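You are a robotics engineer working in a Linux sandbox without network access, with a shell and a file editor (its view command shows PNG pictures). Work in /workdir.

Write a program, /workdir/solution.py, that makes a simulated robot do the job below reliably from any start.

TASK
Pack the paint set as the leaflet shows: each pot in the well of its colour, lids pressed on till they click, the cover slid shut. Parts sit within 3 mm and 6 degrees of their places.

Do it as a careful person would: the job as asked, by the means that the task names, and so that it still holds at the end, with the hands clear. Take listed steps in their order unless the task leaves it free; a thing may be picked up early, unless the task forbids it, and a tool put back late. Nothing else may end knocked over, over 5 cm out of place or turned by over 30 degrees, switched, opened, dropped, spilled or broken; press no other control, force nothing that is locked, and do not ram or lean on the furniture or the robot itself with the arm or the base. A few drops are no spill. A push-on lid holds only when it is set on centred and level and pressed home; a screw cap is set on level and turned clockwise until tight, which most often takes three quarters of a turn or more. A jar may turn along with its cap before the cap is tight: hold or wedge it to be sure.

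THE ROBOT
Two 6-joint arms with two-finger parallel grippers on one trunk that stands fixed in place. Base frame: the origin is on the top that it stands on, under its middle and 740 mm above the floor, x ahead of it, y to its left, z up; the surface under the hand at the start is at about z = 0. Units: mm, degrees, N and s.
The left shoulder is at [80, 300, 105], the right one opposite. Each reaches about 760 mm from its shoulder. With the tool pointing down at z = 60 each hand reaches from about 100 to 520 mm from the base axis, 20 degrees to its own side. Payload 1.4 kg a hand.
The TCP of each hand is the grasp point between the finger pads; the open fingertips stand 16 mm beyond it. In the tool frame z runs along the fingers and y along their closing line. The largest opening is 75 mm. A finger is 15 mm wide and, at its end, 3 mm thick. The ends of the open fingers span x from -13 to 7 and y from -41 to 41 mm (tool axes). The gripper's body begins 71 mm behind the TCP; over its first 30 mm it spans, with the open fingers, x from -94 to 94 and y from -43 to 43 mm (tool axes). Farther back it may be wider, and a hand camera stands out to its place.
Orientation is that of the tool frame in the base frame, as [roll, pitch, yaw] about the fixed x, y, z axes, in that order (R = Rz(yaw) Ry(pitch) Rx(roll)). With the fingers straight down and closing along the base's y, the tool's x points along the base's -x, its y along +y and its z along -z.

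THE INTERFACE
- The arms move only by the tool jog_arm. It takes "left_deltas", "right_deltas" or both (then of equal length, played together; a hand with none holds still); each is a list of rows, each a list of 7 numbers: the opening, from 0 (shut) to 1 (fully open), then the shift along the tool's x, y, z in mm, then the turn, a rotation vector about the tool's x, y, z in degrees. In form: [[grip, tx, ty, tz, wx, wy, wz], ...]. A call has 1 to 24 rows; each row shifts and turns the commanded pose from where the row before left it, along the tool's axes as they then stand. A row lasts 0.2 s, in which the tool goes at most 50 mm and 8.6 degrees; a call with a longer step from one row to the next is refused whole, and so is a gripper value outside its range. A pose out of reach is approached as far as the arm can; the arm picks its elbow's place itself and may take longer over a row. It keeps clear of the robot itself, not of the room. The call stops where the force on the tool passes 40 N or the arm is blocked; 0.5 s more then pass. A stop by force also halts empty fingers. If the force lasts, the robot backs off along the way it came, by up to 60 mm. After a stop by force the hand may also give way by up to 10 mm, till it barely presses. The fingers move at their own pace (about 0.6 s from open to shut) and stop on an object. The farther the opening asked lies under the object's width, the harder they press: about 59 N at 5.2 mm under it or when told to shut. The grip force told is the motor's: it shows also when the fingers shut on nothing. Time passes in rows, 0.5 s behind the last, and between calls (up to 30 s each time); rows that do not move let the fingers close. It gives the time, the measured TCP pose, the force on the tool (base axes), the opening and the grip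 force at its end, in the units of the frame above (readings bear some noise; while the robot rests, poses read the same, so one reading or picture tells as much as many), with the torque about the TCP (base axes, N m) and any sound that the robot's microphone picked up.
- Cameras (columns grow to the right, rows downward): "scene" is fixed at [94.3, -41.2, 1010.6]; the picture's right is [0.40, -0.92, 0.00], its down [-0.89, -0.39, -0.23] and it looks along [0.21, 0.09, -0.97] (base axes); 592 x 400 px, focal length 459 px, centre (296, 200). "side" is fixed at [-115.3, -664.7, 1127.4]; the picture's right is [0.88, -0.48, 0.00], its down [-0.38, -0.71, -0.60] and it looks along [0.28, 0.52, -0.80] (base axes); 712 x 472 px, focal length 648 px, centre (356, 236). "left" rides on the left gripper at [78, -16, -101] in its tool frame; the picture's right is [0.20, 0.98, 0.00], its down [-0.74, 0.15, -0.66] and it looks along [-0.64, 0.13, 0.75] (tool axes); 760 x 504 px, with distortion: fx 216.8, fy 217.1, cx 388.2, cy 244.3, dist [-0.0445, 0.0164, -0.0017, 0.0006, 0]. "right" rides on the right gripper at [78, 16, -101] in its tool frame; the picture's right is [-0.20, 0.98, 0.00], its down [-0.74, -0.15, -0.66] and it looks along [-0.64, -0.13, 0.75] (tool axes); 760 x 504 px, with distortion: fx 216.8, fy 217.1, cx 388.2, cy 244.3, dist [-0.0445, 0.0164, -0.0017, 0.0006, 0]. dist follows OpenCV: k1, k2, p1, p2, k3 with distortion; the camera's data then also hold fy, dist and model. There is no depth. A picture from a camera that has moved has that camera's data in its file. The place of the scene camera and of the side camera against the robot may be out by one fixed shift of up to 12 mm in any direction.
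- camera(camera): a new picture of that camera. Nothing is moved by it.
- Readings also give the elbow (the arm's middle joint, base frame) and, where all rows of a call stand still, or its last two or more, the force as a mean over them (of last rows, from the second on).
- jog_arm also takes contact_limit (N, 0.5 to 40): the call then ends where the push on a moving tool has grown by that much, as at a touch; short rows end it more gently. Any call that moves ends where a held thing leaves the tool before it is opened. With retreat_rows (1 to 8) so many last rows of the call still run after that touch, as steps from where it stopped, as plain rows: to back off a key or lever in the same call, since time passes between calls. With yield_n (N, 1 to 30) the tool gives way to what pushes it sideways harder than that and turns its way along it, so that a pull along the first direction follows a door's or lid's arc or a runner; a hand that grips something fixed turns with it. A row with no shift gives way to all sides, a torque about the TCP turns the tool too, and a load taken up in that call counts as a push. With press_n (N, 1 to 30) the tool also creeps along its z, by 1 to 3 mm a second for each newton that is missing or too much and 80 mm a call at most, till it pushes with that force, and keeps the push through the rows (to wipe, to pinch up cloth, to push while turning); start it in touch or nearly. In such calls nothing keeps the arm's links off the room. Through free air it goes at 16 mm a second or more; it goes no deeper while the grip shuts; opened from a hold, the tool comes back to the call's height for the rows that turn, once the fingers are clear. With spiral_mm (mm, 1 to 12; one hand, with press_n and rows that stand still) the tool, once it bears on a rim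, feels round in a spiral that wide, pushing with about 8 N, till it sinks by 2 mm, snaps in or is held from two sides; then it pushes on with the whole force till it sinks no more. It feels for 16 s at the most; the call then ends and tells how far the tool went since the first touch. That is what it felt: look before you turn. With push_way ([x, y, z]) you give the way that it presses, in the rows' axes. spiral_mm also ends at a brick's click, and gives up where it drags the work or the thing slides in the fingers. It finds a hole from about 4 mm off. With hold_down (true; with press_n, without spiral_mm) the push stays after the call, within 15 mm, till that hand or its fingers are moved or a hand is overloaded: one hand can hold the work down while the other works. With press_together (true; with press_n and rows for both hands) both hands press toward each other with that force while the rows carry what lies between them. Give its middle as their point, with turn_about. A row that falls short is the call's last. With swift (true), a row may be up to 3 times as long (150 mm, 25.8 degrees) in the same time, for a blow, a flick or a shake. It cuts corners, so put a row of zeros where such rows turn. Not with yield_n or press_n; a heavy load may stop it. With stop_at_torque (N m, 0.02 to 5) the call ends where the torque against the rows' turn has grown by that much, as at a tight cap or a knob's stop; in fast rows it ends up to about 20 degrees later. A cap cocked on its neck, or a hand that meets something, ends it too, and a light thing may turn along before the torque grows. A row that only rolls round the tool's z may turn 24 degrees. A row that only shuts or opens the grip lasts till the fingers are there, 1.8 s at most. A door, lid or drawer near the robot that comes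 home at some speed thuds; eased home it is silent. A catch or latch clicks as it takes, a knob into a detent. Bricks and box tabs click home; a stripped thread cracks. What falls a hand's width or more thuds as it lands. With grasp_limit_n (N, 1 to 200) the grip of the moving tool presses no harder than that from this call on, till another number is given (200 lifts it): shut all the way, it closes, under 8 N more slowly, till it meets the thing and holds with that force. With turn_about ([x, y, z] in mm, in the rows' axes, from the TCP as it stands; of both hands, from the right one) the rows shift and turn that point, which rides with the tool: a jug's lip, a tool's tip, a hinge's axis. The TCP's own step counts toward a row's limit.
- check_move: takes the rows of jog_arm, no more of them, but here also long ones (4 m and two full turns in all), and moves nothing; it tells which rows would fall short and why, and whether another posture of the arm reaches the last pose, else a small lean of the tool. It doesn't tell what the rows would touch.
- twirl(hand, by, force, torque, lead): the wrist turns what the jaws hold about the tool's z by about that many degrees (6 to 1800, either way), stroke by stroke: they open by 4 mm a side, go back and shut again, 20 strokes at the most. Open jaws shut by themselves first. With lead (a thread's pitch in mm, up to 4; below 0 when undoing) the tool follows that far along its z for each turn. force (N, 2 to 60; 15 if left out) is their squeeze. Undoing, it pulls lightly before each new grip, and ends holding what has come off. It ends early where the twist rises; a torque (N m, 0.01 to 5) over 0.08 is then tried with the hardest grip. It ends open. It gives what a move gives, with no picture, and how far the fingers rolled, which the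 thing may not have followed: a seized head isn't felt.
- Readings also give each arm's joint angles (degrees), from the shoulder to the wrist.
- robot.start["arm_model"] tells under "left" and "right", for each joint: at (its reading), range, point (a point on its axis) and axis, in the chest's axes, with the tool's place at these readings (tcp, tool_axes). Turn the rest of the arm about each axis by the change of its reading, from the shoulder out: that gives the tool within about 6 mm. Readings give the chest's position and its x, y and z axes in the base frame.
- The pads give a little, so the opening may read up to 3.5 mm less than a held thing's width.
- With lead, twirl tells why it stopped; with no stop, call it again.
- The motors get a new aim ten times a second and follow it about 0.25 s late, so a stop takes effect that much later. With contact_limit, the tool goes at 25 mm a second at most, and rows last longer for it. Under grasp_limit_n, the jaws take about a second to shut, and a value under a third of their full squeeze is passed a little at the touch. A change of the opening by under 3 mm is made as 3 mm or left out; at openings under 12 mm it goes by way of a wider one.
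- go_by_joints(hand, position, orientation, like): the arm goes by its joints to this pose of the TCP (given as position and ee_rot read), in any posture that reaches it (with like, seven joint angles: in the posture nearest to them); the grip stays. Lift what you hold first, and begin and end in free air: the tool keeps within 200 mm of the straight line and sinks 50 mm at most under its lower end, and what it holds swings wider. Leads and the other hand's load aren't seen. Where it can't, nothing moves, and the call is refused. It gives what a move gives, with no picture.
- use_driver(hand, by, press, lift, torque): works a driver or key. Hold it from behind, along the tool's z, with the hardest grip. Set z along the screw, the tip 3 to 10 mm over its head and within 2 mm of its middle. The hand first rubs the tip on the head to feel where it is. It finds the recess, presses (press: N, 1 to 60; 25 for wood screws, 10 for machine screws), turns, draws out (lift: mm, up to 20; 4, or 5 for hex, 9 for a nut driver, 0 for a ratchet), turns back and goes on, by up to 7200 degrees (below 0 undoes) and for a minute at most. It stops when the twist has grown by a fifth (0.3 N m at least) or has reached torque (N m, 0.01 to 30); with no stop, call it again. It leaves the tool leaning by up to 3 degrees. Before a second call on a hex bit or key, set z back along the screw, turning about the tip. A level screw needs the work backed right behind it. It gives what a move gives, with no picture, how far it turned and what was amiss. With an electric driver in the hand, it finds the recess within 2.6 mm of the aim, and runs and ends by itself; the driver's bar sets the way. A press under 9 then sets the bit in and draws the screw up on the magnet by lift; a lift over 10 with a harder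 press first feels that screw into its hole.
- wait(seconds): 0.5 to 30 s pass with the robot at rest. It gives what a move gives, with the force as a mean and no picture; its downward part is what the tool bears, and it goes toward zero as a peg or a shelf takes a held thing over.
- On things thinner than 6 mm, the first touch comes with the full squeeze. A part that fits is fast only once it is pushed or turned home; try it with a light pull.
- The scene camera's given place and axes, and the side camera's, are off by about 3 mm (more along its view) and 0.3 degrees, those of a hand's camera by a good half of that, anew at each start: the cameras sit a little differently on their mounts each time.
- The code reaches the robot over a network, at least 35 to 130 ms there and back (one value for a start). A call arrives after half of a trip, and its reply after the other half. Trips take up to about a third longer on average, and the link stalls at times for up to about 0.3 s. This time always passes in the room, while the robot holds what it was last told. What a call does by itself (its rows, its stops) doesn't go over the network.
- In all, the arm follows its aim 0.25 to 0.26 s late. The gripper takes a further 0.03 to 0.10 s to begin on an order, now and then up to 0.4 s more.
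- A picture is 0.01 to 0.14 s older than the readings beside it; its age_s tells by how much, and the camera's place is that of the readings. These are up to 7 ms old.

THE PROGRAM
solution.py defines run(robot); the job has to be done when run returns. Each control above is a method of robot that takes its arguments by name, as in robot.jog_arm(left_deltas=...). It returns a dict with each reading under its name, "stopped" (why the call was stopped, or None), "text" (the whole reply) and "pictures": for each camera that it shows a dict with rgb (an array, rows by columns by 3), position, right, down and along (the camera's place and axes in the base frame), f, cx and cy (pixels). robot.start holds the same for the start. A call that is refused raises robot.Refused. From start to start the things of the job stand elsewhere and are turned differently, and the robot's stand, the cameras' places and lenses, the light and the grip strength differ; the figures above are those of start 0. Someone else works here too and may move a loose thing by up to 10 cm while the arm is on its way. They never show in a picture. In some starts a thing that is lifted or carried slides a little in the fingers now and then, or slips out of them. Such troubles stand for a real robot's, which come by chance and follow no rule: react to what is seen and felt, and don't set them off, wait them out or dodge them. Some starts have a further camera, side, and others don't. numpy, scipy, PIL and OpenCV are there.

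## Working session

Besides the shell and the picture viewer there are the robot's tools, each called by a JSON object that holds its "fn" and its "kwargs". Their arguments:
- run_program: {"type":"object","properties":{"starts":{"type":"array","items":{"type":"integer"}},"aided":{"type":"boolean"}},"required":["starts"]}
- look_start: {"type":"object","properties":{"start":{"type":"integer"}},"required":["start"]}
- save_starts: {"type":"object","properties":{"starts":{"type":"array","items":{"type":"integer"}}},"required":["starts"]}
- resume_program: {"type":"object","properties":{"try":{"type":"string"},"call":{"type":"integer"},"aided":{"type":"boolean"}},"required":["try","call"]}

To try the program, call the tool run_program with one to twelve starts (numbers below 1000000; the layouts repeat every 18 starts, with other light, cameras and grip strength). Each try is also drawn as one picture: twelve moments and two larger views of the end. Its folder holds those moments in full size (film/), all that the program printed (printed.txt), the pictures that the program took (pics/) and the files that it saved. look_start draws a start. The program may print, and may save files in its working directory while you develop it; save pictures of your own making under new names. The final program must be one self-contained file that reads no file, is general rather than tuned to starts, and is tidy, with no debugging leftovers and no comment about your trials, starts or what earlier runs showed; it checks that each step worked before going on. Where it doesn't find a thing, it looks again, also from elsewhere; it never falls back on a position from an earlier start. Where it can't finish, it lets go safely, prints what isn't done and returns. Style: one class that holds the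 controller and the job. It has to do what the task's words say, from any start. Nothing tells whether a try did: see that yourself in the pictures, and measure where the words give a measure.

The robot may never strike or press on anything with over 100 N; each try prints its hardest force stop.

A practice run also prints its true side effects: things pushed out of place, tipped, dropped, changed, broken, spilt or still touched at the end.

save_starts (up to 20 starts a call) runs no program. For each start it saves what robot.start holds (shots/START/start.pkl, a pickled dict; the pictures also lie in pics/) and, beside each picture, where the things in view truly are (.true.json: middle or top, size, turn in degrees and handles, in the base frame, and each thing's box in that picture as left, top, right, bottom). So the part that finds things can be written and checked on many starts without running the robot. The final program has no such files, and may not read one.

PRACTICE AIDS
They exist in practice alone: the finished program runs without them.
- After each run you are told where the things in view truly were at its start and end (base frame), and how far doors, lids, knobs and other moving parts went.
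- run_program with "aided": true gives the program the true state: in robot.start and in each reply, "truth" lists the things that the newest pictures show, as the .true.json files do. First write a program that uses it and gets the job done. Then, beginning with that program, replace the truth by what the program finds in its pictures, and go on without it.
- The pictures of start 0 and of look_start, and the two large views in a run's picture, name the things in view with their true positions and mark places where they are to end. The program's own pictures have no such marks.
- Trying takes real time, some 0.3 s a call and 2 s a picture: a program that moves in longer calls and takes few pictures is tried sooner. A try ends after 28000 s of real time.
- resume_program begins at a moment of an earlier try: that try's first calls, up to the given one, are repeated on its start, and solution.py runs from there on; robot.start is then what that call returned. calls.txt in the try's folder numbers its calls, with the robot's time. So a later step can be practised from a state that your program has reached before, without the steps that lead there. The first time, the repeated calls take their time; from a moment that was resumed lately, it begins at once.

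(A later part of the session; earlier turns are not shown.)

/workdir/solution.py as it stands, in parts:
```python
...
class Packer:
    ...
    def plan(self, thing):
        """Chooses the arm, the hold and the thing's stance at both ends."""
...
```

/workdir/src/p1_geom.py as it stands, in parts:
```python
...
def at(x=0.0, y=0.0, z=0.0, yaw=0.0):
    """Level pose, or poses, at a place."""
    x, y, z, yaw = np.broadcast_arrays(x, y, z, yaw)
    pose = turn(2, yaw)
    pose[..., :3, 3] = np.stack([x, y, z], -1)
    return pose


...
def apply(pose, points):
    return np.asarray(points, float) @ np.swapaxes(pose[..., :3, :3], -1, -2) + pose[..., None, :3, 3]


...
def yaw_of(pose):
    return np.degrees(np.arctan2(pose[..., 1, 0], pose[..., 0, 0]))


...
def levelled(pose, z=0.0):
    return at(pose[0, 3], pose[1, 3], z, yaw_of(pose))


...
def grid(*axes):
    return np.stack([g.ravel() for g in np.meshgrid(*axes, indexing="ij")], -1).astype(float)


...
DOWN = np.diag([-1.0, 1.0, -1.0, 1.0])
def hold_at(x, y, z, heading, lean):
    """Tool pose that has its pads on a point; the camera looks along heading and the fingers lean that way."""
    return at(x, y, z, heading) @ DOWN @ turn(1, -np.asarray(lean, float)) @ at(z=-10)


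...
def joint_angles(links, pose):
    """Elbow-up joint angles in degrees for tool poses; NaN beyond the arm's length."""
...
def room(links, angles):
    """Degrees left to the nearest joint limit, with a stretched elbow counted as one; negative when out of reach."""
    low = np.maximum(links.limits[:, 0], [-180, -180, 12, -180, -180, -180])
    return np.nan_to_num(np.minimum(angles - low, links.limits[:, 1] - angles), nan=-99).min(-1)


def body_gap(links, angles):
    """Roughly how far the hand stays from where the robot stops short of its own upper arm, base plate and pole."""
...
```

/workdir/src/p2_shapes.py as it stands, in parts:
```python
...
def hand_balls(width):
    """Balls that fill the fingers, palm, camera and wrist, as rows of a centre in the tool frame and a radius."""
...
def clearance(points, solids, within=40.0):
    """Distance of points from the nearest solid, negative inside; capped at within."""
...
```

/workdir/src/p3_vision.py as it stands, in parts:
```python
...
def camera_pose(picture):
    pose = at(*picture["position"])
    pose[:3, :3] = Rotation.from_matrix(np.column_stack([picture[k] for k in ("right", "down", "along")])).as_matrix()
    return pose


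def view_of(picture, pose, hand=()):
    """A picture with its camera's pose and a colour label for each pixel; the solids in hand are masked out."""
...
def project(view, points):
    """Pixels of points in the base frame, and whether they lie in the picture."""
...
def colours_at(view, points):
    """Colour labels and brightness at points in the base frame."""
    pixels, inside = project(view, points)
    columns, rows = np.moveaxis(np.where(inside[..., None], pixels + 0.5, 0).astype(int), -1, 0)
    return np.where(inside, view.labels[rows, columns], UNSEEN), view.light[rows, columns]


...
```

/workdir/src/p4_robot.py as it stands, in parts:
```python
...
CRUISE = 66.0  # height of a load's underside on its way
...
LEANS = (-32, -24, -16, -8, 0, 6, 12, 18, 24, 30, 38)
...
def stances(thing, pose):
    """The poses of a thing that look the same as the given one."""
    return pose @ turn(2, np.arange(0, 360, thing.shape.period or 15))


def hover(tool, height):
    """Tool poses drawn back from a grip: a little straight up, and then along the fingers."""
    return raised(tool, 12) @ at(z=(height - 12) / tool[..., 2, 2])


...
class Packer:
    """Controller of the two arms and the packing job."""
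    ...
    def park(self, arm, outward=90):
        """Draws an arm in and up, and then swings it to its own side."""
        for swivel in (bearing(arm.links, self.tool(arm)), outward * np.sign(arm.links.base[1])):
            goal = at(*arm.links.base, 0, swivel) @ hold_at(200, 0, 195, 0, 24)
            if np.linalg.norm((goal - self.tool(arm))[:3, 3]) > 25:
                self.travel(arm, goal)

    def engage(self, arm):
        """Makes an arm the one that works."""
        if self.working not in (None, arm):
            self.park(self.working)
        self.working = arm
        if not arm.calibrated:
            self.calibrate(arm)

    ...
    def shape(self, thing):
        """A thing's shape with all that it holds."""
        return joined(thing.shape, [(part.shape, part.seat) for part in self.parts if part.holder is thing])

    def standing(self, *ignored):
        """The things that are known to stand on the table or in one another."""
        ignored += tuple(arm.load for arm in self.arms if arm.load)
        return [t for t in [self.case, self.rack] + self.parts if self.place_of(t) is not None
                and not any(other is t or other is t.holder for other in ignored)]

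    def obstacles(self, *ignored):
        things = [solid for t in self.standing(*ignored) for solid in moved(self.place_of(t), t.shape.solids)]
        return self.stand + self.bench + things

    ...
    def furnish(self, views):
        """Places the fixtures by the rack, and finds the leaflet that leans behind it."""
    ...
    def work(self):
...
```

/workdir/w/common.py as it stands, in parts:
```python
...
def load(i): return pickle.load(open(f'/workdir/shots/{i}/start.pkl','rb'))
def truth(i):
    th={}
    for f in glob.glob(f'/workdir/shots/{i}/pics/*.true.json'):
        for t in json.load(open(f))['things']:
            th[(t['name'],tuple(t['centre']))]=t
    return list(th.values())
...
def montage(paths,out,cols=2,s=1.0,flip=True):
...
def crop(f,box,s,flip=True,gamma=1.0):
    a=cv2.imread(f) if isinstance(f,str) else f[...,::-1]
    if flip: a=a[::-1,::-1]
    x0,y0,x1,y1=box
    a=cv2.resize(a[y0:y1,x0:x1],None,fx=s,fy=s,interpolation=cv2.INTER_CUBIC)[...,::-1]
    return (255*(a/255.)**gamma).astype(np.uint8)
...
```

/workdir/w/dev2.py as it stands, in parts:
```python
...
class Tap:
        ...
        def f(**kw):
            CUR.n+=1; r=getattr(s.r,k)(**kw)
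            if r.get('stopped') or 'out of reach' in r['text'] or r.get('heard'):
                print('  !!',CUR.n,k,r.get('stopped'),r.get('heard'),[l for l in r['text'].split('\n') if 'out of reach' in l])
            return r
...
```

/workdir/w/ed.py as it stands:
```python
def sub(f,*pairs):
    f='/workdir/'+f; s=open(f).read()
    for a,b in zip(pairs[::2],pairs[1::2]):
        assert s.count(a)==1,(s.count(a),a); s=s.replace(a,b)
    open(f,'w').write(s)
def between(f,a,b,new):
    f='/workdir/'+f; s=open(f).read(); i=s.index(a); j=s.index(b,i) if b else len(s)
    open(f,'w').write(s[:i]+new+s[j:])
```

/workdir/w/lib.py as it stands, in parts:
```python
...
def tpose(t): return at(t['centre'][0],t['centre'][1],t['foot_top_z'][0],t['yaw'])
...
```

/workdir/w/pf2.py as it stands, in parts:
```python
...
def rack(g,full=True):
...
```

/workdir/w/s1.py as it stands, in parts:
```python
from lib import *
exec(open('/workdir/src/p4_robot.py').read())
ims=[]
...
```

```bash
        return self.stand + self.bench + blocks

    # ------------------------------------------------------------ looking

    def look(self, arm):
        picture = self.robot.camera(camera=arm.name)["pictures"][arm.name]
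        tool = self.tool(arm)
        view = view_of(picture, tool @ arm.lens, moved(tool, finger_shape(self.opening(arm)).solids + [PALM]))
        view.tool, view.arm, view.angles, view.range = tool, arm, self.read_angles(arm), 420
        view.hiding = moved(tool @ arm.in_hand, arm.load.shape.solids) if arm.load else []
        return view

    def look_from_above(self):
        picture = self.robot.camera(camera="scene")["pictures"]["scene"]
        view = view_of(picture, self.scene_shift @ camera_pose(picture))
        view.range = np.inf
        view.hiding = [solid for arm in self.arms for solid in arm_solids(joint_frames(arm.links, self.angles(arm)))]
        return view

    def locate(self, views, thing, least):
        """Takes a thing's place from the first picture that shows it surely, or else from the best one."""
        shape, blockers, best = self.shape(thing), self.taken_room(thing), (least, None)
        for view in views:
            near = lambda points: np.linalg.norm(points - view.eye, axis=1) < view.range
            best = max([best] + find(view, shape, blockers + view.hiding, near), key=lambda entry: entry[0])
            if best[0] > SURE[thing.kind]:
                if thing.kind in ("rack", "case", "cover"):
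                    best = 1, fit_edges(view, shape, best[1], spread_of(3, 3, 3, 0.2, 0.2, 2), view.hiding).pose
                break
        thing.pose = None if best[1] is None else levelled(best[1])
        return best[1] is not None

    def furnish(self, views):
        """Places the fixtures by the rack, and finds the leaflet that leans behind it."""
        shape, fits = leaflet_shape(), []
        for view in views:
            pose = fit_colours(view, shape, self.rack.pose @ at(217, -243), spread_of(25, 55, 0, 0, 0, 3), view.hiding)[0]
            fits.append(fit_edges(view, shape, pose, spread_of(6, 6, 4, 0.5, 0.5, 1), view.hiding))
        leaflet = levelled(max(fits, key=lambda fit: fit.score).pose) @ at(-6)
        self.bench = moved(self.rack.pose, bench_solids()) + moved(leaflet, shape.solids)

    def survey(self):
        """Finds the things on the table, with the arms swung aside in turn; their cameras fill in what stays hidden."""
        loose = sorted((part for part in self.parts if not part.holder), key=lambda part: part.kind != "cover")
        missing = [self.rack] * (self.rack.pose is None) + [self.case] + loose
        overviews, close_views = [], []
        for outward in (90, 15, 130, 55, -30):
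            for arm in self.arms:
                self.park(arm, outward)
            if not overviews:
                for thing in missing:
                    thing.pose = None
            overviews.append(self.look_from_above())
            for fresh in ([], self.arms):
                close_views += [self.look(arm) for arm in fresh if missing]
                while missing and self.locate(overviews + close_views, missing[0], SURE[missing[0].kind]):
                    if missing.pop(0) is self.rack:
                        self.furnish(overviews)
            if not missing:
                break
        for thing in missing:
            if self.locate(overviews + close_views, thing, 0.62) and thing is self.rack:
                self.furnish(overviews)
        for arm in self.arms:
            self.park(arm)
        self.working = None

    def spot(self, view, thing, error):
        """Measures a thing that stands within about error mm of where it is believed, and tells if it is there."""
        shape, slant = self.shape(thing), 0.7 if view.arm.calibrated else 3.0
        spread = spread_of(error, error, min(error, 6 * slant), slant, slant, 0.3 * error * bool(shape.period))
        prior = thing.pose
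        if thing.kind in ("pot", "lid", "brush"):
            prior, spread[2, 2] = levelled(thing.pose), (2.0 if thing.kind == "brush" else 0.8) ** 2
        blockers = view.hiding + [solid for solid in self.obstacles(thing) if solid.colour != OTHER]
        starts = [None] + ([fit_colours(view, shape, prior, spread, blockers)[0]] if error > 4 else [])
        fit = max((fit_edges(view, shape, prior, spread, blockers, start) for start in starts), key=lambda f: f.score)
        if fit.count < (150 if thing is self.case else 30) or fit.share < (0.68 if thing is self.case else 0.55):
            return False
        thing.pose = fit.pose
        if thing.kind in ("case", "cover", "rack") and np.trace(fit.spread[3:, 3:]) < 0.1:
            self.sightings.append(Record(arm=view.arm, thing=thing.name, angles=view.angles, seen=inv(view.tool) @ fit.pose))
        return True

    def seek(self, view, thing, error):
        """Measures a thing, and searches round its place if it has been moved."""
        if self.spot(view, thing, error):
            return True
        before, blockers = thing.pose, view.hiding + self.taken_room(thing)
        near = lambda points: np.linalg.norm(points[:, :2] - before[:2, 3], axis=1) < 140
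        for score, thing.pose in find(view, self.shape(thing), blockers, near):
            if score > 0.6 and self.spot(view, thing, 8):
                return True
        thing.pose = before
        return False

    def measure(self, view, thing, error):
        """Measures a thing that has to be in the picture, and tells how many mm its ends lie from where they were."""
        before = thing.pose
        if not self.seek(view, thing, error):
            self.lost = True
            raise RuntimeError(f"the {thing.name} is not where it was")
        ends = [thing.shape.low, thing.shape.high]
        after = min(stances(thing, thing.pose), key=lambda pose: abs(wrap(yaw_of(pose) - yaw_of(before))))
        return np.linalg.norm((apply(after, ends) - apply(before, ends))[:, :2], axis=1).max()

    def calibrate_camera(self, arm):
        """Finds where the hand's camera truly sits from how it sees the fingers."""
        pose, spread = np.eye(4), spread_of(1.6, 1.6, 2.0, 0.05, 0.05, 0.05)
        for width in (50.0, FULL_WIDTH):
            self.set_fingers(arm, width)
            picture = self.robot.camera(camera=arm.name)["pictures"][arm.name]
            view = view_of(picture, inv(read_pose(self.reply, arm.name)) @ camera_pose(picture))
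            fit = fit_edges(view, finger_shape(self.opening(arm)), pose, spread)
            pose, spread = fit.pose, fit.spread
        arm.lens = inv(pose) @ view.pose

    def calibrate_joints(self, arm):
        """Finds the joints' offsets from an arm's sightings: things stand level on the table and seldom move."""
        sightings = [s for s in self.sightings if s.arm is arm]
        angles, seen = np.array([s.angles + sag(s.angles) for s in sightings]), np.array([s.seen for s in sightings])

        def misfit(offsets):
            poses = tool_pose(arm.links, angles + offsets) @ seen
            steps = six_of(inv(poses[:-1]) @ poses[1:])[:, [0, 1, 5]] / (1.5, 1.5, 0.35)
            level = np.column_stack([poses[:, 2, 3], np.degrees(poses[:, :2, 2]) / 0.3])
            return np.concatenate([steps.ravel(), level.ravel(), (offsets - USUAL_OFFSETS) / OFFSET_SPREAD])

        for loss in ("soft_l1", "cauchy"):
            arm.offsets = least_squares(misfit, arm.offsets, loss=loss, f_scale=1.5).x
        self.case.pose = levelled(tool_pose(arm.links, angles[-1] + arm.offsets) @ seen[-1])

    def calibrate(self, arm):
        """Looks at the case from several postures to learn how the arm's readings are off."""
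        self.calibrate_camera(arm)
        for short, heading, lean, height in ((230, 0, 30, 150), (110, 45, 15, 130), (20, 85, 10, 115), (0, 0, 30, 130),
                                             (20, -85, 10, 115), (110, -45, 15, 130), (70, 0, 0, 115)):
            distance = np.linalg.norm(self.case.pose[:2, 3] - arm.links.base)
            goals = at(*arm.links.base, 0, bearing(arm.links, self.case.pose)) @ hold_at(
                np.clip(distance - short, 150, 350 + 3 * lean) + np.array([0, 30, -30, 60, -60]), 0, height, heading, lean)
            easy = self.ease(arm, goals[:, None], FULL_WIDTH + 30, self.obstacles()) > 0.1
            if easy.any():
                self.travel(arm, goals[easy][0])
                self.case.pose = levelled(self.case.pose)
                self.seek(self.look(arm), self.case, 14)
        if sum(s.arm is arm for s in self.sightings) < 3:
            self.lost = True
            raise RuntimeError(f"the {arm.name} hand's camera does not find the case")
        self.calibrate_joints(arm)
        arm.calibrated = True

    def align_overview(self):
        """Shifts the fixed camera and all that it has found so that it sees the case where the hand does."""
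        self.park(self.working)
        by_hand = self.case.pose
        if self.locate([self.look_from_above()], self.case, SURE["case"]) and gap(self.case.pose, by_hand) < 35:
            self.scene_shift = at(*(by_hand - self.case.pose)[:2, 3])
            self.bench = moved(self.scene_shift, self.bench)
            for thing in self.standing():
                thing.pose = None if thing.holder else self.scene_shift @ thing.pose
        else:
            self.case.pose = by_hand

    # ------------------------------------------------------------ planning

    def ease(self, arm, tools, width, solids):
        """How easily an arm goes through rows of tool poses among solids: up to 1, and below 0 if it cannot."""
        angles = joint_angles(arm.links, tools) - arm.offsets
        ease = np.minimum((room(arm.links, angles).min(-1) - 5) / 15, 1)
        fit, balls = ease > 0, hand_balls(width)
        if fit.any():
            radii = balls[:, 3] * np.where(balls[:, 3] > 15, 1.2, 1)
            free = (clearance(apply(tools[fit], balls[:, :3]), solids, 55) - radii).min((1, 2))
            ease[fit] = np.min([ease[fit], (free - 0.5) / 4, (body_gap(arm.links, angles[fit]).min(1) - 6) / 12], 0)
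        return ease

    def merits(self, arm, thing, tools, airborne, width, solids):
        """Ease of handling a thing, for each way and hold; at the first poses of a way the thing itself needs room."""
        merits = self.ease(arm, tools, width, solids)
        fit = merits > 0
        if fit.any():
            loads = (tools[:, :, :airborne] @ inv(thing.holds)[:, None])[fit]
            free = clearance(apply(loads, thing.shape.edges[::6, :3]), solids, 15).min((1, 2))
            merits[fit] = np.minimum(merits[fit], (free - 2) / 5)
        return merits

    def table_merits(self, arm, thing, pose, solids):
        """Merits of taking a thing from a pose or leaving it there, for each stance and hold."""
        grips = stances(thing, pose)[:, None] @ thing.holds
        tools = np.stack([hover(grips, CRUISE), hover(grips, 44), grips], 2)
        twist = np.abs(wrap(yaw_of(grips @ DOWN) - bearing(arm.links, pose)))
        return self.merits(arm, thing, tools, 2, thing.widths.max() + 20, solids) - twist / 900

    def case_merits(self, arm, part, pose, solids):
        """Merits of bringing a part home in the case at a pose, for each way and hold."""
        tools = pose @ part.ways[:, None] @ part.holds[:, None]
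        return self.merits(arm, part, tools, 1, part.widths.max() + 7, solids)

    def best_plan(self, thing, takes, puts):
        """Chooses the arm and the hold from their merits at both ends."""
        plans = []
        for arm, take, put in zip(self.arms, takes, puts):
            values = np.minimum(take.max(0), put.max(0)) * thing.liking * (1 if arm is self.working else 0.9)
            for failed in self.failures:
                if failed.arm is arm:
                    values[np.abs(np.arange(len(values)) - failed.hold) < 2] *= 0.85
                    values[failed.hold] *= 0.7
            k = values.argmax()
            plans.append(Record(value=values[k], arm=arm, hold=k, stance=take[:, k].argmax(), way=put[:, k].argmax()))
        return max(plans, key=lambda plan: plan.value)

    def free_places(self, thing, centre):
        """Poses on the table that have room for a thing, the nearest to a pose first."""
        step = 25 if thing is self.case else 35
        poses = at(*grid(range(60, 500, step), range(-750, 450, step), [0], range(0, thing.shape.period or 1, 15)).T)
        low, high = thing.shape.low, thing.shape.high
        outline = grid(*[np.linspace(a, b, int((b - a) / 35) + 2) for a, b in zip(low[:2], high[:2])], [3])
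        poses = poses[clearance(apply(poses, outline), self.taken_room(thing), 25).min(1) > 18]
        turned = np.abs(wrap(yaw_of(poses) - yaw_of(centre))) * (thing is self.case)
        return poses[np.argsort(gap(poses, centre) + turned)]

    def plan_shift(self, thing, centre, use):
        """A plan to set a thing down elsewhere on the table; use rates such a place and may stop at a lower bound."""
        solids = self.obstacles(thing)
        takes = [self.table_merits(arm, thing, levelled(thing.pose), solids) for arm in self.arms]
        able = [take.max() > 0 for take in takes]
        best = Record(value=0.0)
        for pose in self.free_places(thing, centre)[:1500 * any(able)]:
            puts = [self.table_merits(arm, thing, pose, solids) if can else take for arm, take, can in zip(self.arms, takes, able)]
            plan = self.best_plan(thing, takes, puts)
            if plan.value > best.value:
                plan.value, plan.goal = min(plan.value, use(pose, best.value)), stances(thing, pose)[plan.way]
                best = max(best, plan, key=lambda entry: entry.value)
            if best.value > 0.85 * min(0.75, max(take.max() for take in takes)):
                break
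        return best

    def plan_part(self, part):
        """A plan to bring a part home, or else to a place from where that can be done."""
        solids, source = self.obstacles(part), self.place_of(part)
        puts = [self.case_merits(arm, part, levelled(self.case.pose), solids) for arm in self.arms]
        direct = lambda pose: self.best_plan(part, [self.table_merits(arm, part, pose, solids) for arm in self.arms], puts)
        plan = direct(levelled(source, part.seat[2, 3] if part.holder else 0))
        plan.goal = None
        if plan.value < 0.2 and part.kind != "divider" and max(put.max() for put in puts) > 0:
            relay = self.plan_shift(part, at(280, 0), lambda pose, _: direct(pose).value)
            return relay if relay.value > 1.5 * max(plan.value, 0) else plan
        return plan

    def plan_case(self, parts):
        """A plan to move the case if the arms cannot bring all of some parts home where it stands."""
        fixed = self.obstacles(self.case, *[part for part in self.parts if not part.holder])
        order, takes = list(parts), {}
        for part in parts:
            if part.kind == "divider":
                source = self.place_of(part)
                takes[part.name] = [self.table_merits(arm, part, source, self.obstacles(part)) for arm in self.arms]

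        def use(pose, bound):
            least, solids = 1.0, fixed + moved(pose, self.case.shape.solids)
            for part in order:
                puts = [self.case_merits(arm, part, pose, solids) for arm in self.arms]
                least = min(least, self.best_plan(part, takes.get(part.name, puts), puts).value)
                if least <= bound:
                    order.sort(key=lambda other: other is not part)
                    break
            return least

        now = use(levelled(self.case.pose), 0.0)
        plan = self.plan_shift(self.case, self.case.pose, use) if now < 0.2 else Record(value=0.0)
        return plan if plan.value > 1.5 * max(now, 0) else None

    # ------------------------------------------------------------ handling

    def pick(self, thing, plan):
        """Takes a thing up; gives False if it turns out to stand elsewhere than the plan supposed."""
        arm, hold, width, measured = plan.arm, thing.holds[plan.hold], thing.widths[plan.hold], thing.holder or thing
        if thing.holder:
            thing.seat = stances(thing, thing.seat)[plan.stance]
        else:
            thing.pose = stances(thing, levelled(thing.pose))[plan.stance]
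        arm.width, heading = width + 22, yaw_of(self.place_of(thing))
        self.travel(arm, hover(self.place_of(thing) @ hold, CRUISE))
        if self.measure(self.look(arm), measured, 10) > 16:
            return False
        if not thing.holder:
            thing.pose = min(stances(thing, thing.pose), key=lambda pose: abs(wrap(yaw_of(pose) - heading)))
        self.glide(arm, hover(self.place_of(thing) @ hold, 12))
        if self.measure(self.look(arm), measured, 2.5) > 7:
            self.glide(arm, hover(self.tool(arm), CRUISE - 12))
            return False
        self.glide(arm, self.place_of(thing) @ hold, pace=6, touching=True)
        offset = inv(self.tool(arm)) @ self.place_of(thing) @ hold
        self.set_fingers(arm, 0, grasp_limit_n=thing.squeeze)
        arm.load, arm.hold, thing.holder, thing.pose = thing, plan.hold, None, self.place_of(thing)
        arm.in_hand = arm.taken = motion(six_of(offset) * (1, 0, 1, 0, 1, 0)) @ inv(hold)
        self.check_hold(arm)
        self.glide(arm, hover(self.tool(arm), 12), hover(self.tool(arm), CRUISE), pace=18)
        self.check_hold(arm)
        self.watch_load(self.look(arm))
        return True

    def holds(self, arm):
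        return bool(arm.load) and -4 < self.opening(arm) - arm.load.widths[arm.hold] < 3 and self.opening(arm) > 1.5

    def check_hold(self, arm):
        if not self.holds(arm):
            raise RuntimeError(f"the {arm.load.name} is not in the fingers")

    def watch_load(self, view, blockers=()):
        """Measures how the load sits in the fingers."""
        arm = view.arm
        firm, slid = [fit_edges(view, self.shape(arm.load), view.tool @ arm.taken,
                                spread_at(arm.taken, spread_of(shift, 0.4, shift, 0.3, swing, 0.25)), blockers)
                      for shift, swing in ((0.6, 0.25), (3.0, 4.0))]
        fit = slid if slid.score > firm.score + 12 else firm
        arm.in_hand = inv(view.tool) @ fit.pose
        if fit is slid:
            arm.taken = arm.in_hand

    def watch(self, arm, error=3):
        """Measures the case and the load in one picture, and tells how far the case lay from where it was believed."""
        self.check_hold(arm)
        view = self.look(arm)
        shift = self.measure(view, self.case, error)
        self.watch_load(view, moved(self.case.pose, self.shape(self.case).solids))
        return shift

    def aim(self, arm, place):
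        """The tool pose that has the load at a pose in the case."""
        return self.case.pose @ place @ inv(arm.in_hand)

    def miss(self, arm, place):
        """How the load stands against a pose in the case, in mm and degrees."""
        return six_of(inv(self.aim(arm, place) @ arm.in_hand) @ self.tool(arm) @ arm.in_hand)

    def bring(self, arm, *places, pace=15.0):
        """Moves the load through poses in the case, in free air, and looks."""
        self.glide(arm, *self.aim(arm, np.array(places)), pace=pace)
        return self.watch(arm)

    def push(self, arm, *places, pace=4.0):
        """Aims the load at poses in the case; the soft arm turns what it cannot go into a light push."""
        self.glide(arm, *self.aim(arm, np.array(places)), pace=pace, touching=True)

    def wiggle(self, arm, place, along, across, twist):
        phase, size = np.arange(1, 25) * np.pi / 3, np.interp(np.arange(24), (0, 3, 20, 23), (0.5, 1, 1, 0))
        ways = at(along * size * np.cos(phase), across * size * np.sin(phase), 0, twist * size * np.sin(1.25 * phase + 1))
        self.follow(arm, self.aim(arm, place @ ways), touching=True)

    def is_home(self, arm, home):
        self.watch(arm)
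        miss = np.abs(self.miss(arm, home))
        return miss[:3].max() < 2.5 and miss[3:5].max() < 4

    def release(self, arm):
        """Takes the push off the arm, lets go and draws back."""
        self.drive(arm, [self.angles(arm)])
        self.set_fingers(arm, max(12, self.opening(arm) + 8))
        thing, arm.load = arm.load, None
        thing.pose = self.tool(arm) @ arm.in_hand
        rise = max(CRUISE - thing.pose[2, 3], 35)
        self.glide(arm, raised(self.tool(arm), rise) if gap(thing.pose, self.case.pose) < 90 and thing is not self.case
                   else hover(self.tool(arm), rise))

    def set_down(self, arm, goal):
        """Stands the load on the table."""
        thing, tool = arm.load, goal @ inv(arm.in_hand)
        self.travel(arm, hover(tool, CRUISE))
        self.check_hold(arm)
        self.glide(arm, hover(tool, 12), touching=True)
        self.glide(arm, raised(tool, -7), pace=4, touching=True)
        self.release(arm)
        thing.pose = levelled(thing.pose)

    # ------------------------------------------------------------ the steps

    def approach(self, arm):
        """Carries the load over its home, and gives the way in."""
        for _ in range(4):
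            merits = self.case_merits(arm, arm.load, levelled(self.case.pose), self.obstacles())[:, arm.hold]
            if merits.max() < -0.25:
                break
            way = arm.load.ways[merits.argmax()]
            self.travel(arm, self.aim(arm, way[0]))
            if self.watch(arm, 8) < 20:
                return way
        raise RuntimeError(f"the {arm.load.name} cannot be brought over its place")

    def fit_divider(self, arm, way):
        _, askew, straight, home = way
        self.bring(arm, raised(askew, 20), askew, straight, pace=10)
        for _ in range(4):
            self.push(arm, raised(home, 23), raised(home, 13))
            for size in (4, 6, 9):
                if self.miss(arm, home)[2] < 15.5:
                    break
                self.wiggle(arm, raised(home, 12), 0, size, 0.3 * size)
            self.push(arm, raised(home, -4), pace=5)
            if self.miss(arm, home)[2] > 1:
                self.wiggle(arm, raised(home, -4), 3, 3, 0)
            if self.is_home(arm, home):
                return True
            self.bring(arm, straight, pace=8)
        return False

    def lay_in(self, arm, way):
        """Lowers a pot or the brush into its place."""
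        _, near, home = way
        for _ in range(4):
            self.bring(arm, near)
            self.push(arm, raised(home, -3))
            if arm.load.kind == "pot" and self.miss(arm, home)[2] > 1.5:
                self.wiggle(arm, raised(home, -3), 4, 4, 0)
            if self.is_home(arm, home):
                return True
        return False

    def press_lid(self, arm, way):
        """Hooks the tilted lid's low edge behind the pot's neck, lays it level and presses till it clicks."""
        _, tilted, home = way
        tilt = six_of(inv(home) @ tilted)[4]
        hook = [home @ at(x * np.sign(tilt), 0, z) @ turn(1, share * tilt)
                for x, z, share in ((3.5, 19, 1), (3.5, 9.2, 1), (-4, 8.2, 1), (-3, 3, 0.6), (0, -2, 0))]
        self.clicked = False
        for _ in range(7):
            self.bring(arm, hook[0])
            if abs(self.miss(arm, home)[1]) > 1.6:
                self.bring(arm, raised(hook[0], -2))
            self.push(arm, *hook[1:])
            if self.miss(arm, home)[2] < 3.5:
                for depth in (12, 20, 28, 36, 45):
                    if not self.clicked:
                        self.push(arm, raised(home, -depth), pace=10)
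            if self.clicked:
                return True
            self.push(arm, raised(home, 22), pace=8)
        return False

    def slide_cover(self, arm, way):
        """Lays the cover's nose on the open end of the case and pushes it along the grooves."""
        home = way[-1]
        out = lambda x, z, dip=0.0: home @ at(x, 0, z) @ turn(1, -dip)
        self.bring(arm, out(SLIDE, 9, 1))
        self.push(arm, out(SLIDE, 0, 1))
        self.watch(arm)
        for x, dip in ((145, 0.5), (110, 0), (60, 0), (20, 0), (0, 0), (-8, 0)):
            self.push(arm, out(x, 0.4, dip), pace=6)
            self.watch(arm, 8)
        return self.is_home(arm, home)

    def insert(self, arm):
        part, way = arm.load, self.approach(arm)
        step = {"divider": self.fit_divider, "lid": self.press_lid, "cover": self.slide_cover}.get(part.kind, self.lay_in)
        if not step(arm, way):
            raise RuntimeError(f"the {part.name} does not go into its place")
        part.holder, part.seat = self.case, way[-1]
        self.release(arm)

    def carry_out(self, thing, plan):
        """Picks a thing up and brings it to the plan's goal on the table, or else home."""
        if plan.value <= 0:
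            self.lost = True
            raise RuntimeError(f"no arm can bring the {thing.name} to its place")
        ready = plan.arm.calibrated
        self.engage(plan.arm)
        self.failures.append(plan)
        if ready and self.pick(thing, plan):
            if plan.goal is None:
                self.insert(plan.arm)
            else:
                self.set_down(plan.arm, plan.goal)
        self.failures.pop()

    def recover(self):
        """Gets the working arm clear after a step has failed, and leaves what it holds on the table."""
        arm = self.working
        if arm is None:
            return
        if arm.load and not self.holds(arm):
            arm.load, self.lost = None, True
        self.glide(arm, raised(self.tool(arm), np.clip(100 - self.tool(arm)[2, 3], 5, 70)), pace=8, touching=True)
        self.settle(arm)
        if arm.load:
            thing, solids = arm.load, self.obstacles()
            for pose in self.free_places(thing, self.tool(arm)):
                merits = self.table_merits(arm, thing, pose, solids)[:, arm.hold]
                if merits.max() > 0.5:
                    return self.set_down(arm, stances(thing, pose)[merits.argmax()])

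    def pack(self, part):
        """Brings one part home, trying again after each mishap."""
        self.failures, mishaps = [], 0
        for _ in range(16):
            try:
                if self.lost:
                    self.survey()
                    self.lost = False
                if self.place_of(part) is None or self.case.pose is None:
                    self.lost = True
                    raise RuntimeError(f"the {part.name} or the case is nowhere to be seen")
                plan = self.plan_part(part)
                if plan.value < 0.2:
                    rest = [other for other in self.parts if other.holder is not self.case]
                    move = self.plan_case(rest) or self.plan_case([other for other in rest if other.kind == part.kind])
                    if move:
                        self.carry_out(self.case, move)
                        continue
                self.carry_out(part, plan)
            except RuntimeError as error:
                mishaps += 1
                print(f"{part.name}: {error}")
                self.recover()
            if part.holder is self.case or mishaps > 3:
                break
        return part.holder is self.case

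    def prepare(self):
        """Finds the things, and learns how the cameras and the arm nearest to the case are off."""
        for arm in self.arms:
            self.settle(arm)
        self.survey()
        self.lost = False
        if self.case.pose is None or self.rack.pose is None:
            raise RuntimeError("the case or the rack is nowhere to be seen")
        self.engage(min(self.arms, key=lambda arm: np.linalg.norm(self.case.pose[:2, 3] - arm.links.base)))
        self.align_overview()
        for _ in range(3):
            move = self.plan_case(self.parts)
            if not move:
                break
            self.carry_out(self.case, move)

    def work(self):
        try:
            self.prepare()
            for part in self.parts:
                if not self.pack(part):
                    break
            if self.working:
                self.park(self.working)
        except (RuntimeError, self.robot.Refused) as error:
            print(error)
        left = [part.name for part in self.parts if part.holder is not self.case]
        print("Not done: " + ", ".join(left) if left else "The paint set is packed.")


def run(robot):
    Packer(robot).work()
E
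python - <<'E'
import sys; sys.path.insert(0,'/workdir/w')
from ed import *
sub('src/p3_vision.py','''        pose = pose @ motion(best_offset(lambda six: match(pose @ motion(six)), spread * scale, 6, 160))
    return pose, match(pose)''','''        pose = pose @ motion(best_offset(lambda six: match(pose @ motion(six)), spread * scale, 6, 160))
    return pose, np.interp(free[labels != AROUND].mean(), (0, 0.95), (0.45, match(pose)))''')
E
```

```text
(no output)
```

```bash
cd /workdir/w; python - <<'E'
from ed import *
sub('src/p4_robot.py','        if self.working not in (None, arm):','        if self.working and self.working is not arm:',
 '        self.working = None\n        self.parts','        self.working, self.lost = None, True\n        self.parts')
E
cat > dry.py <<'E'
from lib import *
exec(compile(open('/workdir/src/p4_robot.py').read(),'p4','exec'))
class R:
    Refused=KeyError
class Dry(Packer):
    calls=0
    def jog(s,arm,steps,**o):
        s.calls+=1; s.reply=dict(s.reply); c=arm.command
        s.reply[arm.name+'_position']=c[:3,3]; s.reply[arm.name+'_ee_rot']=Rotation.from_matrix(c[:3,:3]).as_euler('xyz',degrees=True); s.reply[arm.name+'_grip_width']=arm.width or s.w; s.clicked=s.clicked or c[2,3]<32
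    def settle(s,arm): pass
    def look(s,arm): s.calls+=1
    def seek(s,*a): return True
    def watch_load(s,*a): pass
    def calibrate_camera(s,arm): pass
    def calibrate(s,arm):
        n=s.calls; s.sightings+=[Record(arm=arm)]*3; Packer.calibrate(s,arm); s.out.append('CAL%s%d'%(arm.name[0],s.calls-n))
    def calibrate_joints(s,arm): pass
    def align_overview(s): s.park(s.working)
    def is_home(s,*a): s.calls+=1; return True
    def miss(s,*a): return np.zeros(6)
    def follow(s,arm,poses,touching=False):
        Packer.follow(s,arm,poses,True); a=joint_angles(arm.links,np.asarray(poses))-arm.offsets
        if body_gap(arm.links,a).min()<5 or room(arm.links,a).min()<2: s.out.append('[gap %d room %d]'%(body_gap(arm.links,a).min(),room(arm.links,a).min()))
    def survey(s):
        for arm in s.arms: s.park(arm)
        s.working=None
        if s.rack.pose is not None: return
        T={}
        for t in truth(s.i): T.setdefault(t['name'],[]).append(levelled(tpose(t)))
        s.case.pose=T['paint case'][0]; P=s.parts; s.rack.pose=T['long divider'][0]
        V=[view_of(p,camera_pose(p)) for k,p in s.robot.start['pictures'].items() if k in('scene','side')]
        from scipy.optimize import linear_sum_assignment
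        g=grid(np.arange(-18,19,3),np.arange(-18,19,3),[25])
        M=np.array([[sum((colours_at(w,apply(q,g))[0]==p.shape.colour).sum() for w in V) for q in T['paint pot']] for p in P[4:8]])
        for i,j in zip(*linear_sum_assignment(-M)): P[4+i].pose=T['paint pot'][j]
        P[8].pose=T['chunky brush'][0]; P[13].pose=T['sliding cover'][0]
        for p,q in zip(P[9:13],T['pot lid']): p.pose=q
        for t in s.standing():
            if not t.holder and t is not s.rack: t.pose=at(*s.rng.normal(0,s.noise,2))@t.pose
        for v in V: v.hiding=[]
        s.furnish([v for v in V if v.eye[1]>-300])
    def carry_out(s,thing,plan):
        if plan.value>0 and plan.arm.calibrated:
            s.w=thing.widths[plan.hold]
            s.out.append('%s:%s%d%s/%.2f'%(thing.kind[:3],plan.arm.name[0].upper(),LEANS[plan.hold%len(LEANS)],'abcdef'[plan.hold//len(LEANS)].strip('a'),plan.value)+('' if plan.goal is None else '->(%d,%d,%d)'%(*plan.goal[:2,3],yaw_of(plan.goal))))
        Packer.carry_out(s,thing,plan)
if __name__=='__main__':
  for i in (map(int,sys.argv[2:]) if sys.argv[2:] else range(18)):
    r=R(); r.start=load(i); s=Dry(r); s.i=i; s.out=[]; s.noise=float(sys.argv[1]); s.rng=np.random.default_rng(i+int(time.time())); t0=time.time(); s.work(); print(i,' '.join(s.out),'| calls',s.calls,'%.0fs'%(time.time()-t0),flush=True)
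E
export OMP_NUM_THREADS=1; (timeout 560 python dry.py 0 0 1 2 3 4 5 6 7 8 > d1.txt 2>&1 &) ; timeout 560 python dry.py 0 9 10 11 12 13 14 15 16 17 > d2.txt 2>&1; sleep 15; cat d1.txt d2.txt | grep -v "is packed"
```

```text
0 CALl15 div:L0/0.76 div:L0/0.75 div:L0/0.71 div:L0/0.54 CALr15 pot:R30/0.81 pot:L12/0.87 pot:L24/0.86 pot:L18/0.92 bru:L12/0.46 lid:L12/0.96 lid:R30/0.67 lid:R18/0.91 lid:R18/0.92 cov:R12/0.80 | calls 309 2s
1 CALr14 div:R18/0.23 div:R12/0.24 div:R6/0.30 div:R6/0.50 pot:R18/0.35 pot:R30/0.63 pot:R24/0.60 pot:R24/0.62 bru:R6b/0.86 lid:R24/0.85 CALl15 lid:L30/0.82 lid:R18/0.82 lid:R24/0.81 cov:R12b/0.88 | calls 307 3s
2 CALr15 cas:R18e/0.25->(335,-25,165) CALl15 div:L6/0.53 div:L12/0.27 div:L6/0.28 div:L6/0.51 pot:R24/0.75 pot:R18/0.91 pot:R18/0.92 pot:R12/0.96 bru:R12b/0.60 lid:R24/0.87 lid:R24/0.82 lid:R6/0.98 lid:R12/0.96 cov:R6c/0.92 | calls 323 5s
3 CALl15 cas:L18/0.55->(310,75,-90) div:L0/0.76 div:L0/0.75 div:L0/0.72 div:L0/0.57 pot:L18/0.91 CALr15 pot:R24/0.86 pot:R18/0.91 pot:R18/0.91 bru:R18b/0.34 lid:R24/0.85 lid:R18/0.91 lid:R18/0.91 lid:R12/0.96 cov:R12/0.96 | calls 317 10s
4 CALl15 div:L6/0.51 div:L12/0.30 div:L12/0.29 div:L6/0.45 CALr15 pot:R30/0.82 pot:R18/0.82 pot:R18/0.91 pot:R12/0.97 bru:R38b/0.20->(270,-50,-59) bru:R18b/0.34 lid:R24/0.85 lid:R18/0.91 lid:R12/0.96 lid:R12/0.96 cov:R12/0.83 | calls 316 9s
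short divider 1: no arm can bring the short divider 1 to its place
short divider 1: no arm can bring the short divider 1 to its place
short divider 1: no arm can bring the short divider 1 to its place
short divider 1: no arm can bring the short divider 1 to its place
Not done: short divider 1, short divider 2, short divider 3, red pot, yellow pot, green pot, blue pot, brush, lid of the red pot, lid of the yellow pot, lid of the green pot, lid of the blue pot, cover
5 CALr15 CALl15 div:L18b/0.27 | calls 59 7s
lid of the green pot: no arm can bring the lid of the green pot to its place
lid of the green pot: no arm can bring the lid of the green pot to its place
lid of the green pot: no arm can bring the lid of the green pot to its place
lid of the green pot: no arm can bring the lid of the green pot to its place
Not done: lid of the green pot, lid of the blue pot, cover
6 CALr14 div:R0/0.52 div:R0/0.59 div:R0/0.69 div:R0/0.72 pot:R24/0.86 pot:R12/0.86 pot:R12/0.86 pot:R18/0.92 bru:R0/0.88 lid:R6/0.76 lid:R6/0.98 | calls 215 2s
Traceback (most recent call last):
  File "/workdir/w/dry.py", line 49, in <module>
    r=R(); r.start=load(i); s=Dry(r); s.i=i; s.out=[]; s.noise=float(sys.argv[1]); s.rng=np.random.default_rng(i+int(time.time())); t0=time.time(); s.work(); print(i,' '.join(s.out),'| calls',s.calls,'%.0fs'%(time.time()-t0),flush=True)
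                                                                                                                                                    ~~~~~~^^
  File "p4", line 757, in work
  File "p4", line 743, in prepare
  File "/workdir/w/dry.py", line 41, in survey
    s.furnish([v for v in V if v.eye[1]>-300])
    ~~~~~~~~~^^^^^^^^^^^^^^^^^^^^^^^^^^^^^^^^^
  File "p4", line 260, in furnish
ValueError: max() iterable argument is empty
9 CALr15 CALl15 div:L12/0.28 div:L6/0.42 div:L12/0.27 div:L18/0.25 pot:L18/0.91 pot:R12/0.87 pot:R12/0.96 pot:R12/0.97 bru:L12/0.54 lid:R12/0.87 lid:R6/0.89 lid:R12/0.96 lid:R6/0.97 cov:R6/0.94 | calls 308 3s
10 CALr15 CALl15 div:L12b/0.28 div:L12/0.27 div:L12/0.27 div:L18/0.25 pot:R24/0.78 pot:R18/0.88 pot:R12/0.96 pot:R12/0.97 bru:R6b/0.75 lid:L30/0.73 lid:R30/0.71 lid:R12/0.93 lid:R6/0.97 cov:R12b/0.95 | calls 310 3s
11 CALr15 div:R18/0.23 div:R12/0.24 div:R6/0.30 div:R6/0.50 pot:R18/0.69 pot:R18/0.92 pot:R12/0.97 pot:R12/0.96 bru:R0/0.69->(60,-120,-165) bru:R0b/0.86 lid:R12/0.96 CALl15 lid:L24/0.86 lid:R6/0.88 lid:R12/0.96 cov:R6b/0.95 | calls 325 4s
12 CALl15 div:L0/0.76 div:L0/0.75 div:L0/0.74 div:L0/0.62 CALr15 pot:R24/0.81 pot:R24/0.87 pot:R18/0.90 pot:R18/0.89 bru:L12/0.48 lid:L24/0.81 lid:L24/0.87 lid:L12/0.96 lid:L18/0.91 cov:R12b/0.82 | calls 310 3s
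13 CALl15 div:L0/0.70 div:L6/0.55 div:L0/0.69 div:L0/0.74 pot:L24/0.87 pot:L12/0.96 CALr15 pot:R24/0.83 pot:L12/0.86 bru:L30b/0.76->(270,-15,180) bru:L6b/0.79 lid:L12/0.94 lid:L12/0.97 lid:L18/0.91 lid:R24/0.78 cov:R30/0.80 | calls 324 3s
lid of the red pot: no arm can bring the lid of the red pot to its place
lid of the red pot: no arm can bring the lid of the red pot to its place
lid of the red pot: no arm can bring the lid of the red pot to its place
lid of the red pot: no arm can bring the lid of the red pot to its place
Not done: lid of the red pot, lid of the yellow pot, lid of the green pot, lid of the blue pot, cover
14 CALr14 div:R6/0.50 div:R6/0.50 div:R0/0.53 div:R0/0.65 pot:R24/0.87 pot:R12/0.96 pot:R0/0.19 pot:R18/0.77 bru:R0b/0.88 | calls 183 3s
15 CALl15 div:L6/0.55 div:L6/0.30 div:L6/0.54 div:L0/0.60 pot:L24/0.86 pot:L24/0.87 pot:L18/0.91 pot:L12/0.96 CALr15 bru:R6b/0.67->(200,-50,180) bru:L6b/0.66 lid:L18/0.87 lid:L24/0.86 lid:R18/0.82 lid:R18/0.91 cov:R18/0.91 | calls 325 4s
16 CALr15 CALl15 div:L6b/0.53 div:L0/0.53 div:L6/0.52 div:L12/0.26 pot:L12/0.97 pot:R12/0.84 pot:R18/0.91 pot:R12/0.59 bru:L12/0.54 lid:R12/0.85 lid:R12/0.96 lid:R6/0.98 lid:R6/0.98 cov:R6b/0.96 | calls 311 3s
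17 CALr14 cas:R12b/0.68->(360,-375,-120) div:R0/0.69 div:R0/0.72 div:R0/0.73 div:R0/0.73 pot:R24/0.86 pot:R12/0.96 pot:R30/0.78 pot:R12/0.80 bru:R0/0.62 lid:R-8/0.45 lid:R12/0.96 lid:R6/0.98 lid:R12/0.95 cov:R18b/0.92 | calls 300 4s
```

```bash
cd /workdir/w; python - <<'E'
from lib import *
for i in range(18):
    st=load(i); print(i,{k:(np.round(p['position']).astype(int).tolist(),np.round(p['along'],2).tolist()) for k,p in st['pictures'].items() if k in('scene','side')})
E
sed -i "s/V=\[view_of(p,camera_pose(p)) for k,p in s.robot.start\['pictures'\].items() if k in('scene','side')\]/V=[view_of(p,camera_pose(p)) for k,p in sorted(s.robot.start['pictures'].items()) if k in('scene','side')]/; s/s.furnish(\[v for v in V if v.eye\[1\]>-300\])/V[0].hiding=[x for a in s.arms for x in arm_solids(joint_frames(a.links,joint_angles(a.links,read_pose(s.robot.start,a.name))))]; s.furnish(V[:1])/" dry.py
cat > dbg.py <<'E'
from dry import *
def mk(i):
    r=R(); r.start=load(i); s=Dry(r); s.i=i; s.out=[]; s.noise=0; s.rng=np.random.default_rng(0); s.survey(); return s
def why(s,thing,arm,pose=None):
    pose=thing.pose if pose is None else pose
    grips=stances(thing,pose)[:,None]@thing.holds; tools=np.stack([hover(grips,CRUISE),hover(grips,44),grips],2)
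    a=joint_angles(arm.links,tools)-arm.offsets; rm=room(arm.links,a).min(-1); bg=np.nan_to_num(body_gap(arm.links,a),nan=-99).min(-1)
    balls=hand_balls(thing.widths.max()+20); radii=balls[:,3]*np.where(balls[:,3]>15,1.2,1)
    fr=(clearance(apply(tools,balls[:,:3]),s.obstacles(thing),55)-radii); f=fr.min((2,3))
    v=np.min([(rm-5)/15,(bg-6)/12,(f-.5)/4],0)
    for k in np.argsort(-v.ravel())[:6]:
        i,j=np.unravel_index(k,v.shape); print('  head %d lean %d room %.0f gap %.0f free %.1f'%(yaw_of(grips[i,j]@DOWN),LEANS[j%11],rm[i,j],bg[i,j],f[i,j]),balls[fr[i,j].min(0).argmin()],a[i,j,2].round())
if __name__=='__main__':
    s=mk(6); print(s.bench[-2].corners[:4]); why(s,s.parts[11],s.arms[1])
    s=mk(14); why(s,s.parts[9],s.arms[1])
    s=mk(1); print(s.bench[-2].corners[:4])
E
python dbg.py
```

```text
0 {'scene': ([94, -41, 1011], [0.21, 0.09, -0.97]), 'side': ([-115, -665, 1127], [0.28, 0.52, -0.8])}
1 {'scene': ([31, -129, 1079], [0.25, -0.02, -0.97]), 'side': ([-192, 348, 800], [0.48, -0.53, -0.7])}
2 {'scene': ([18, 161, 1075], [0.22, -0.26, -0.94]), 'side': ([-477, 655, 967], [0.56, -0.54, -0.62])}
3 {'scene': ([-18, 73, 999], [0.28, -0.06, -0.96]), 'side': ([-538, 835, 1288], [0.51, -0.51, -0.69])}
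4 {'scene': ([11, -89, 1066], [0.16, 0.08, -0.98]), 'side': ([-219, -757, 1126], [0.3, 0.59, -0.75])}
5 {'scene': ([43, -138, 1090], [0.19, 0.01, -0.98]), 'side': ([-174, 425, 839], [0.41, -0.52, -0.75])}
6 {'scene': ([49, -72, 1159], [0.2, -0.07, -0.98]), 'side': ([-214, 427, 795], [0.42, -0.66, -0.63])}
7 {'scene': ([61, -363, 1173], [0.19, 0.06, -0.98]), 'side': ([346, -1214, 1166], [-0.04, 0.58, -0.82])}
8 {'scene': ([86, 25, 1090], [0.21, -0.02, -0.98]), 'side': ([-262, 536, 1151], [0.44, -0.44, -0.78])}
9 {'scene': ([35, -110, 1030], [0.26, 0.01, -0.96]), 'side': ([-246, 522, 1104], [0.43, -0.44, -0.79])}
10 {'scene': ([53, 228, 1036], [0.21, -0.3, -0.93]), 'side': ([334, -893, 647], [-0.11, 0.78, -0.61])}
11 {'scene': ([210, 266, 1369], [0.05, -0.29, -0.95]), 'side': ([-52, 484, 760], [0.39, -0.61, -0.69])}
12 {'scene': ([-83, 78, 1008], [0.3, -0.03, -0.95]), 'side': ([-460, 751, 861], [0.59, -0.54, -0.6])}
13 {'scene': ([-61, -24, 1009], [0.36, 0.05, -0.93]), 'side': ([-422, -978, 1355], [0.39, 0.57, -0.72])}
14 {'scene': ([357, -247, 1565], [-0.05, -0.01, -1.0]), 'side': ([-260, 456, 850], [0.43, -0.62, -0.66])}
15 {'scene': ([-152, -91, 1025], [0.35, 0.11, -0.93]), 'side': ([-256, 581, 697], [0.48, -0.62, -0.62])}
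16 {'scene': ([239, 20, 1055], [0.1, -0.13, -0.99]), 'side': ([-82, 527, 1173], [0.3, -0.47, -0.83])}
17 {'scene': ([-31, -48, 1178], [0.27, -0.22, -0.94]), 'side': ([460, 426, 917], [-0.19, -0.68, -0.71])}
[[ 519.45 -500.68    0.  ]
 [ 523.29  -76.69    0.  ]
 [ 663.28  -77.96  264.  ]
 [ 659.44 -501.95  264.  ]]
  head -151 lean -32 room 1 gap 160 free 2.8 [  5.75 -27.25  15.     1.25] [ -38.  -39.   54.  -29.   29. -117.]
  head -151 lean -24 room 1 gap 157 free -1.8 [  82.  -16. -115.   24.] [ -36.  -36.   46.  -20.   22. -117.]
  head 29 lean 38 room 22 gap 162 free -2.0 [-30.  31. -22.   5.] [-32. -36.  40. -25.  33.  55.]
  head 13 lean 38 room 42 gap 160 free -5.0 [-30.  31. -22.   5.] [-30. -43.  54. -40.  26.  38.]
  head 29 lean 30 room -2 gap 151 free -5.0 [-30.  31. -22.   5.] [-30. -29.  25. -13.  25.  55.]
  head -166 lean -32 room -17 gap 158 free 0.0 [  2. -31. -22.   5.] [ -35.  -47.   71.  -45.   24. -135.]
  head 68 lean -16 room 9 gap -14 free -5.8 [  82.   16. -115.   24.] [  34. -108.  136.  -14.   -9.   33.]
  head 82 lean -32 room 6 gap -16 free -5.8 [  82.   16. -115.   24.] [ 52. -92. 135. -14. -16.  27.]
  head -82 lean -24 room 8 gap -9 free -6.8 [  82.  -16. -115.   24.] [ -50. -100.  135.  -14.   12.  -29.]
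  head 82 lean -24 room 7 gap -19 free -3.8 [  82.   16. -115.   24.] [  48. -103.  137.  -14.  -13.   33.]
  head -82 lean -16 room 8 gap -20 free -2.4 [-10. -38. -80.  22.] [ -46. -110.  137.  -14.    9.  -35.]
  head -67 lean -8 room 9 gap -17 free -8.8 [  82.  -16. -115.   24.] [ -32. -116.  137.  -14.    5.  -34.]
[[ 509.02 -324.67    0.  ]
 [ 511.14   99.33    0.  ]
 [ 651.14   98.62  264.  ]
 [ 649.01 -325.37  264.  ]]
```

```bash
cd /workdir/w; cat > dbg2.py <<'E'
from dbg import *
s=mk(14); t=s.parts[9]; print(t.pose[:2,3]); why(s,t,s.arms[0]); arm=s.arms[1]
for head in (0,180,90):
  for lean in (-45,-38,-32,-24,-16,-8,0,8,16,24,32,40):
    g=at(*t.pose[:2,3],0,head-4)@hold_at(0,0,8.5,0,lean); T=np.array([g,hover(g,44),hover(g,66)]); a=joint_angles(arm.links,T)-arm.offsets
    if head==0: print(head,lean,room(arm.links,a).round(),body_gap(arm.links,a).round(),a[0].round(),a[2].round())
ims=[]
for i,c in((6,(558,-533,0)),(14,(141,-306,0))):
    st=load(i)
    for k in('scene','side'):
        p=st['pictures'][k]; v=view_of(p,camera_pose(p)); u=project(v,np.array([c],float))[0][0].astype(int); u=np.clip(u,(70,70),v.size-70)
        ims.append(crop(p['rgb'],(u[0]-70,u[1]-70,u[0]+70,u[1]+70),2.5,False))
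montage(ims,'m.png',4,1,False)
E
python dbg2.py
```

```text
[ 141. -306.]
  head 68 lean -24 room -29 gap 148 free -10.4 [-70. -38. -80.  22.] [-76. -32.  39. -26. -14. 147.]
  head 68 lean -32 room -29 gap 142 free -12.4 [-70. -38. -80.  22.] [-75. -38.  54. -42. -19. 147.]
  head 82 lean -16 room -45 gap 128 free -10.4 [-10.  38. -80.  22.] [-80. -28.  26. -14.  -5. 164.]
  head 82 lean -24 room -46 gap 114 free -3.8 [  82.   16. -115.   24.] [-79. -37.  49. -34.  -7. 164.]
  head 82 lean -32 room -46 gap 101 free -5.8 [  82.   16. -115.   24.] [-78. -43.  63. -51. -10. 164.]
  head 98 lean -32 room -62 gap 70 free -12.4 [-10.  38. -80.  22.] [ -82.  -44.   66.  -54.    0. -180.]
0 -45 [16.  4. -3.] [ 9. 24. 31.] [ -4. -65. 115.  -5.  -0.   0.] [ -4. -66.  96.  15.  -0.   0.]
0 -38 [19.  7.  1.] [ 2. 17. 26.] [ -4. -73. 119.  -8.  -0.   0.] [ -4. -74. 102.  11.  -0.   0.]
0 -32 [22. 10.  4.] [-5. 11. 20.] [ -4. -80. 122. -10.  -0.   0.] [ -4. -82. 106.   8.  -0.   0.]
0 -24 [24. 13.  7.] [-15.   3.  12.] [ -4. -89. 126. -12.  -0.   0.] [ -4. -91. 111.   5.  -0.   0.]
0 -16 [26. 15.  9.] [-26.  -7.   3.] [ -4. -99. 130. -15.  -0.   0.] [  -4. -102.  116.    2.   -0.    0.]
0 -8 [28. 16. 11.] [-37. -16.  -6.] [  -4. -109.  133.  -16.   -0.    0.] [  -4. -112.  120.    1.   -0.    0.]
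0 0 [24. 17. 12.] [-46. -26. -14.] [  -4. -120.  137.  -17.   -0.    0.] [  -4. -123.  123.    0.   -0.    0.]
0 8 [21. 16. 11.] [-54. -34. -22.] [  -4. -132.  140.  -16.    0.    0.] [  -4. -134.  126.    0.    0.    0.]
0 16 [18. 15. 10.] [-50. -43. -30.] [  -4. -145.  143.  -14.    0.    0.] [  -4. -146.  128.    2.    0.    0.]
0 24 [16. 13.  7.] [-44. -50. -36.] [  -4. -158.  146.  -11.    0.    0.] [  -4. -158.  130.    4.    0.    0.]
0 32 [  6.   7. -61.] [-42. -54. -40.] [  -4. -172.  147.   -7.    0.    0.] [ 177. -145.  132.   45.    1.  179.]
0 40 [ -9. -62. -62.] [-49. -63. -44.] [ -11. -187.  148.   -1.    5.    6.] [ 176. -132.  133.   39.    0.  180.]
```

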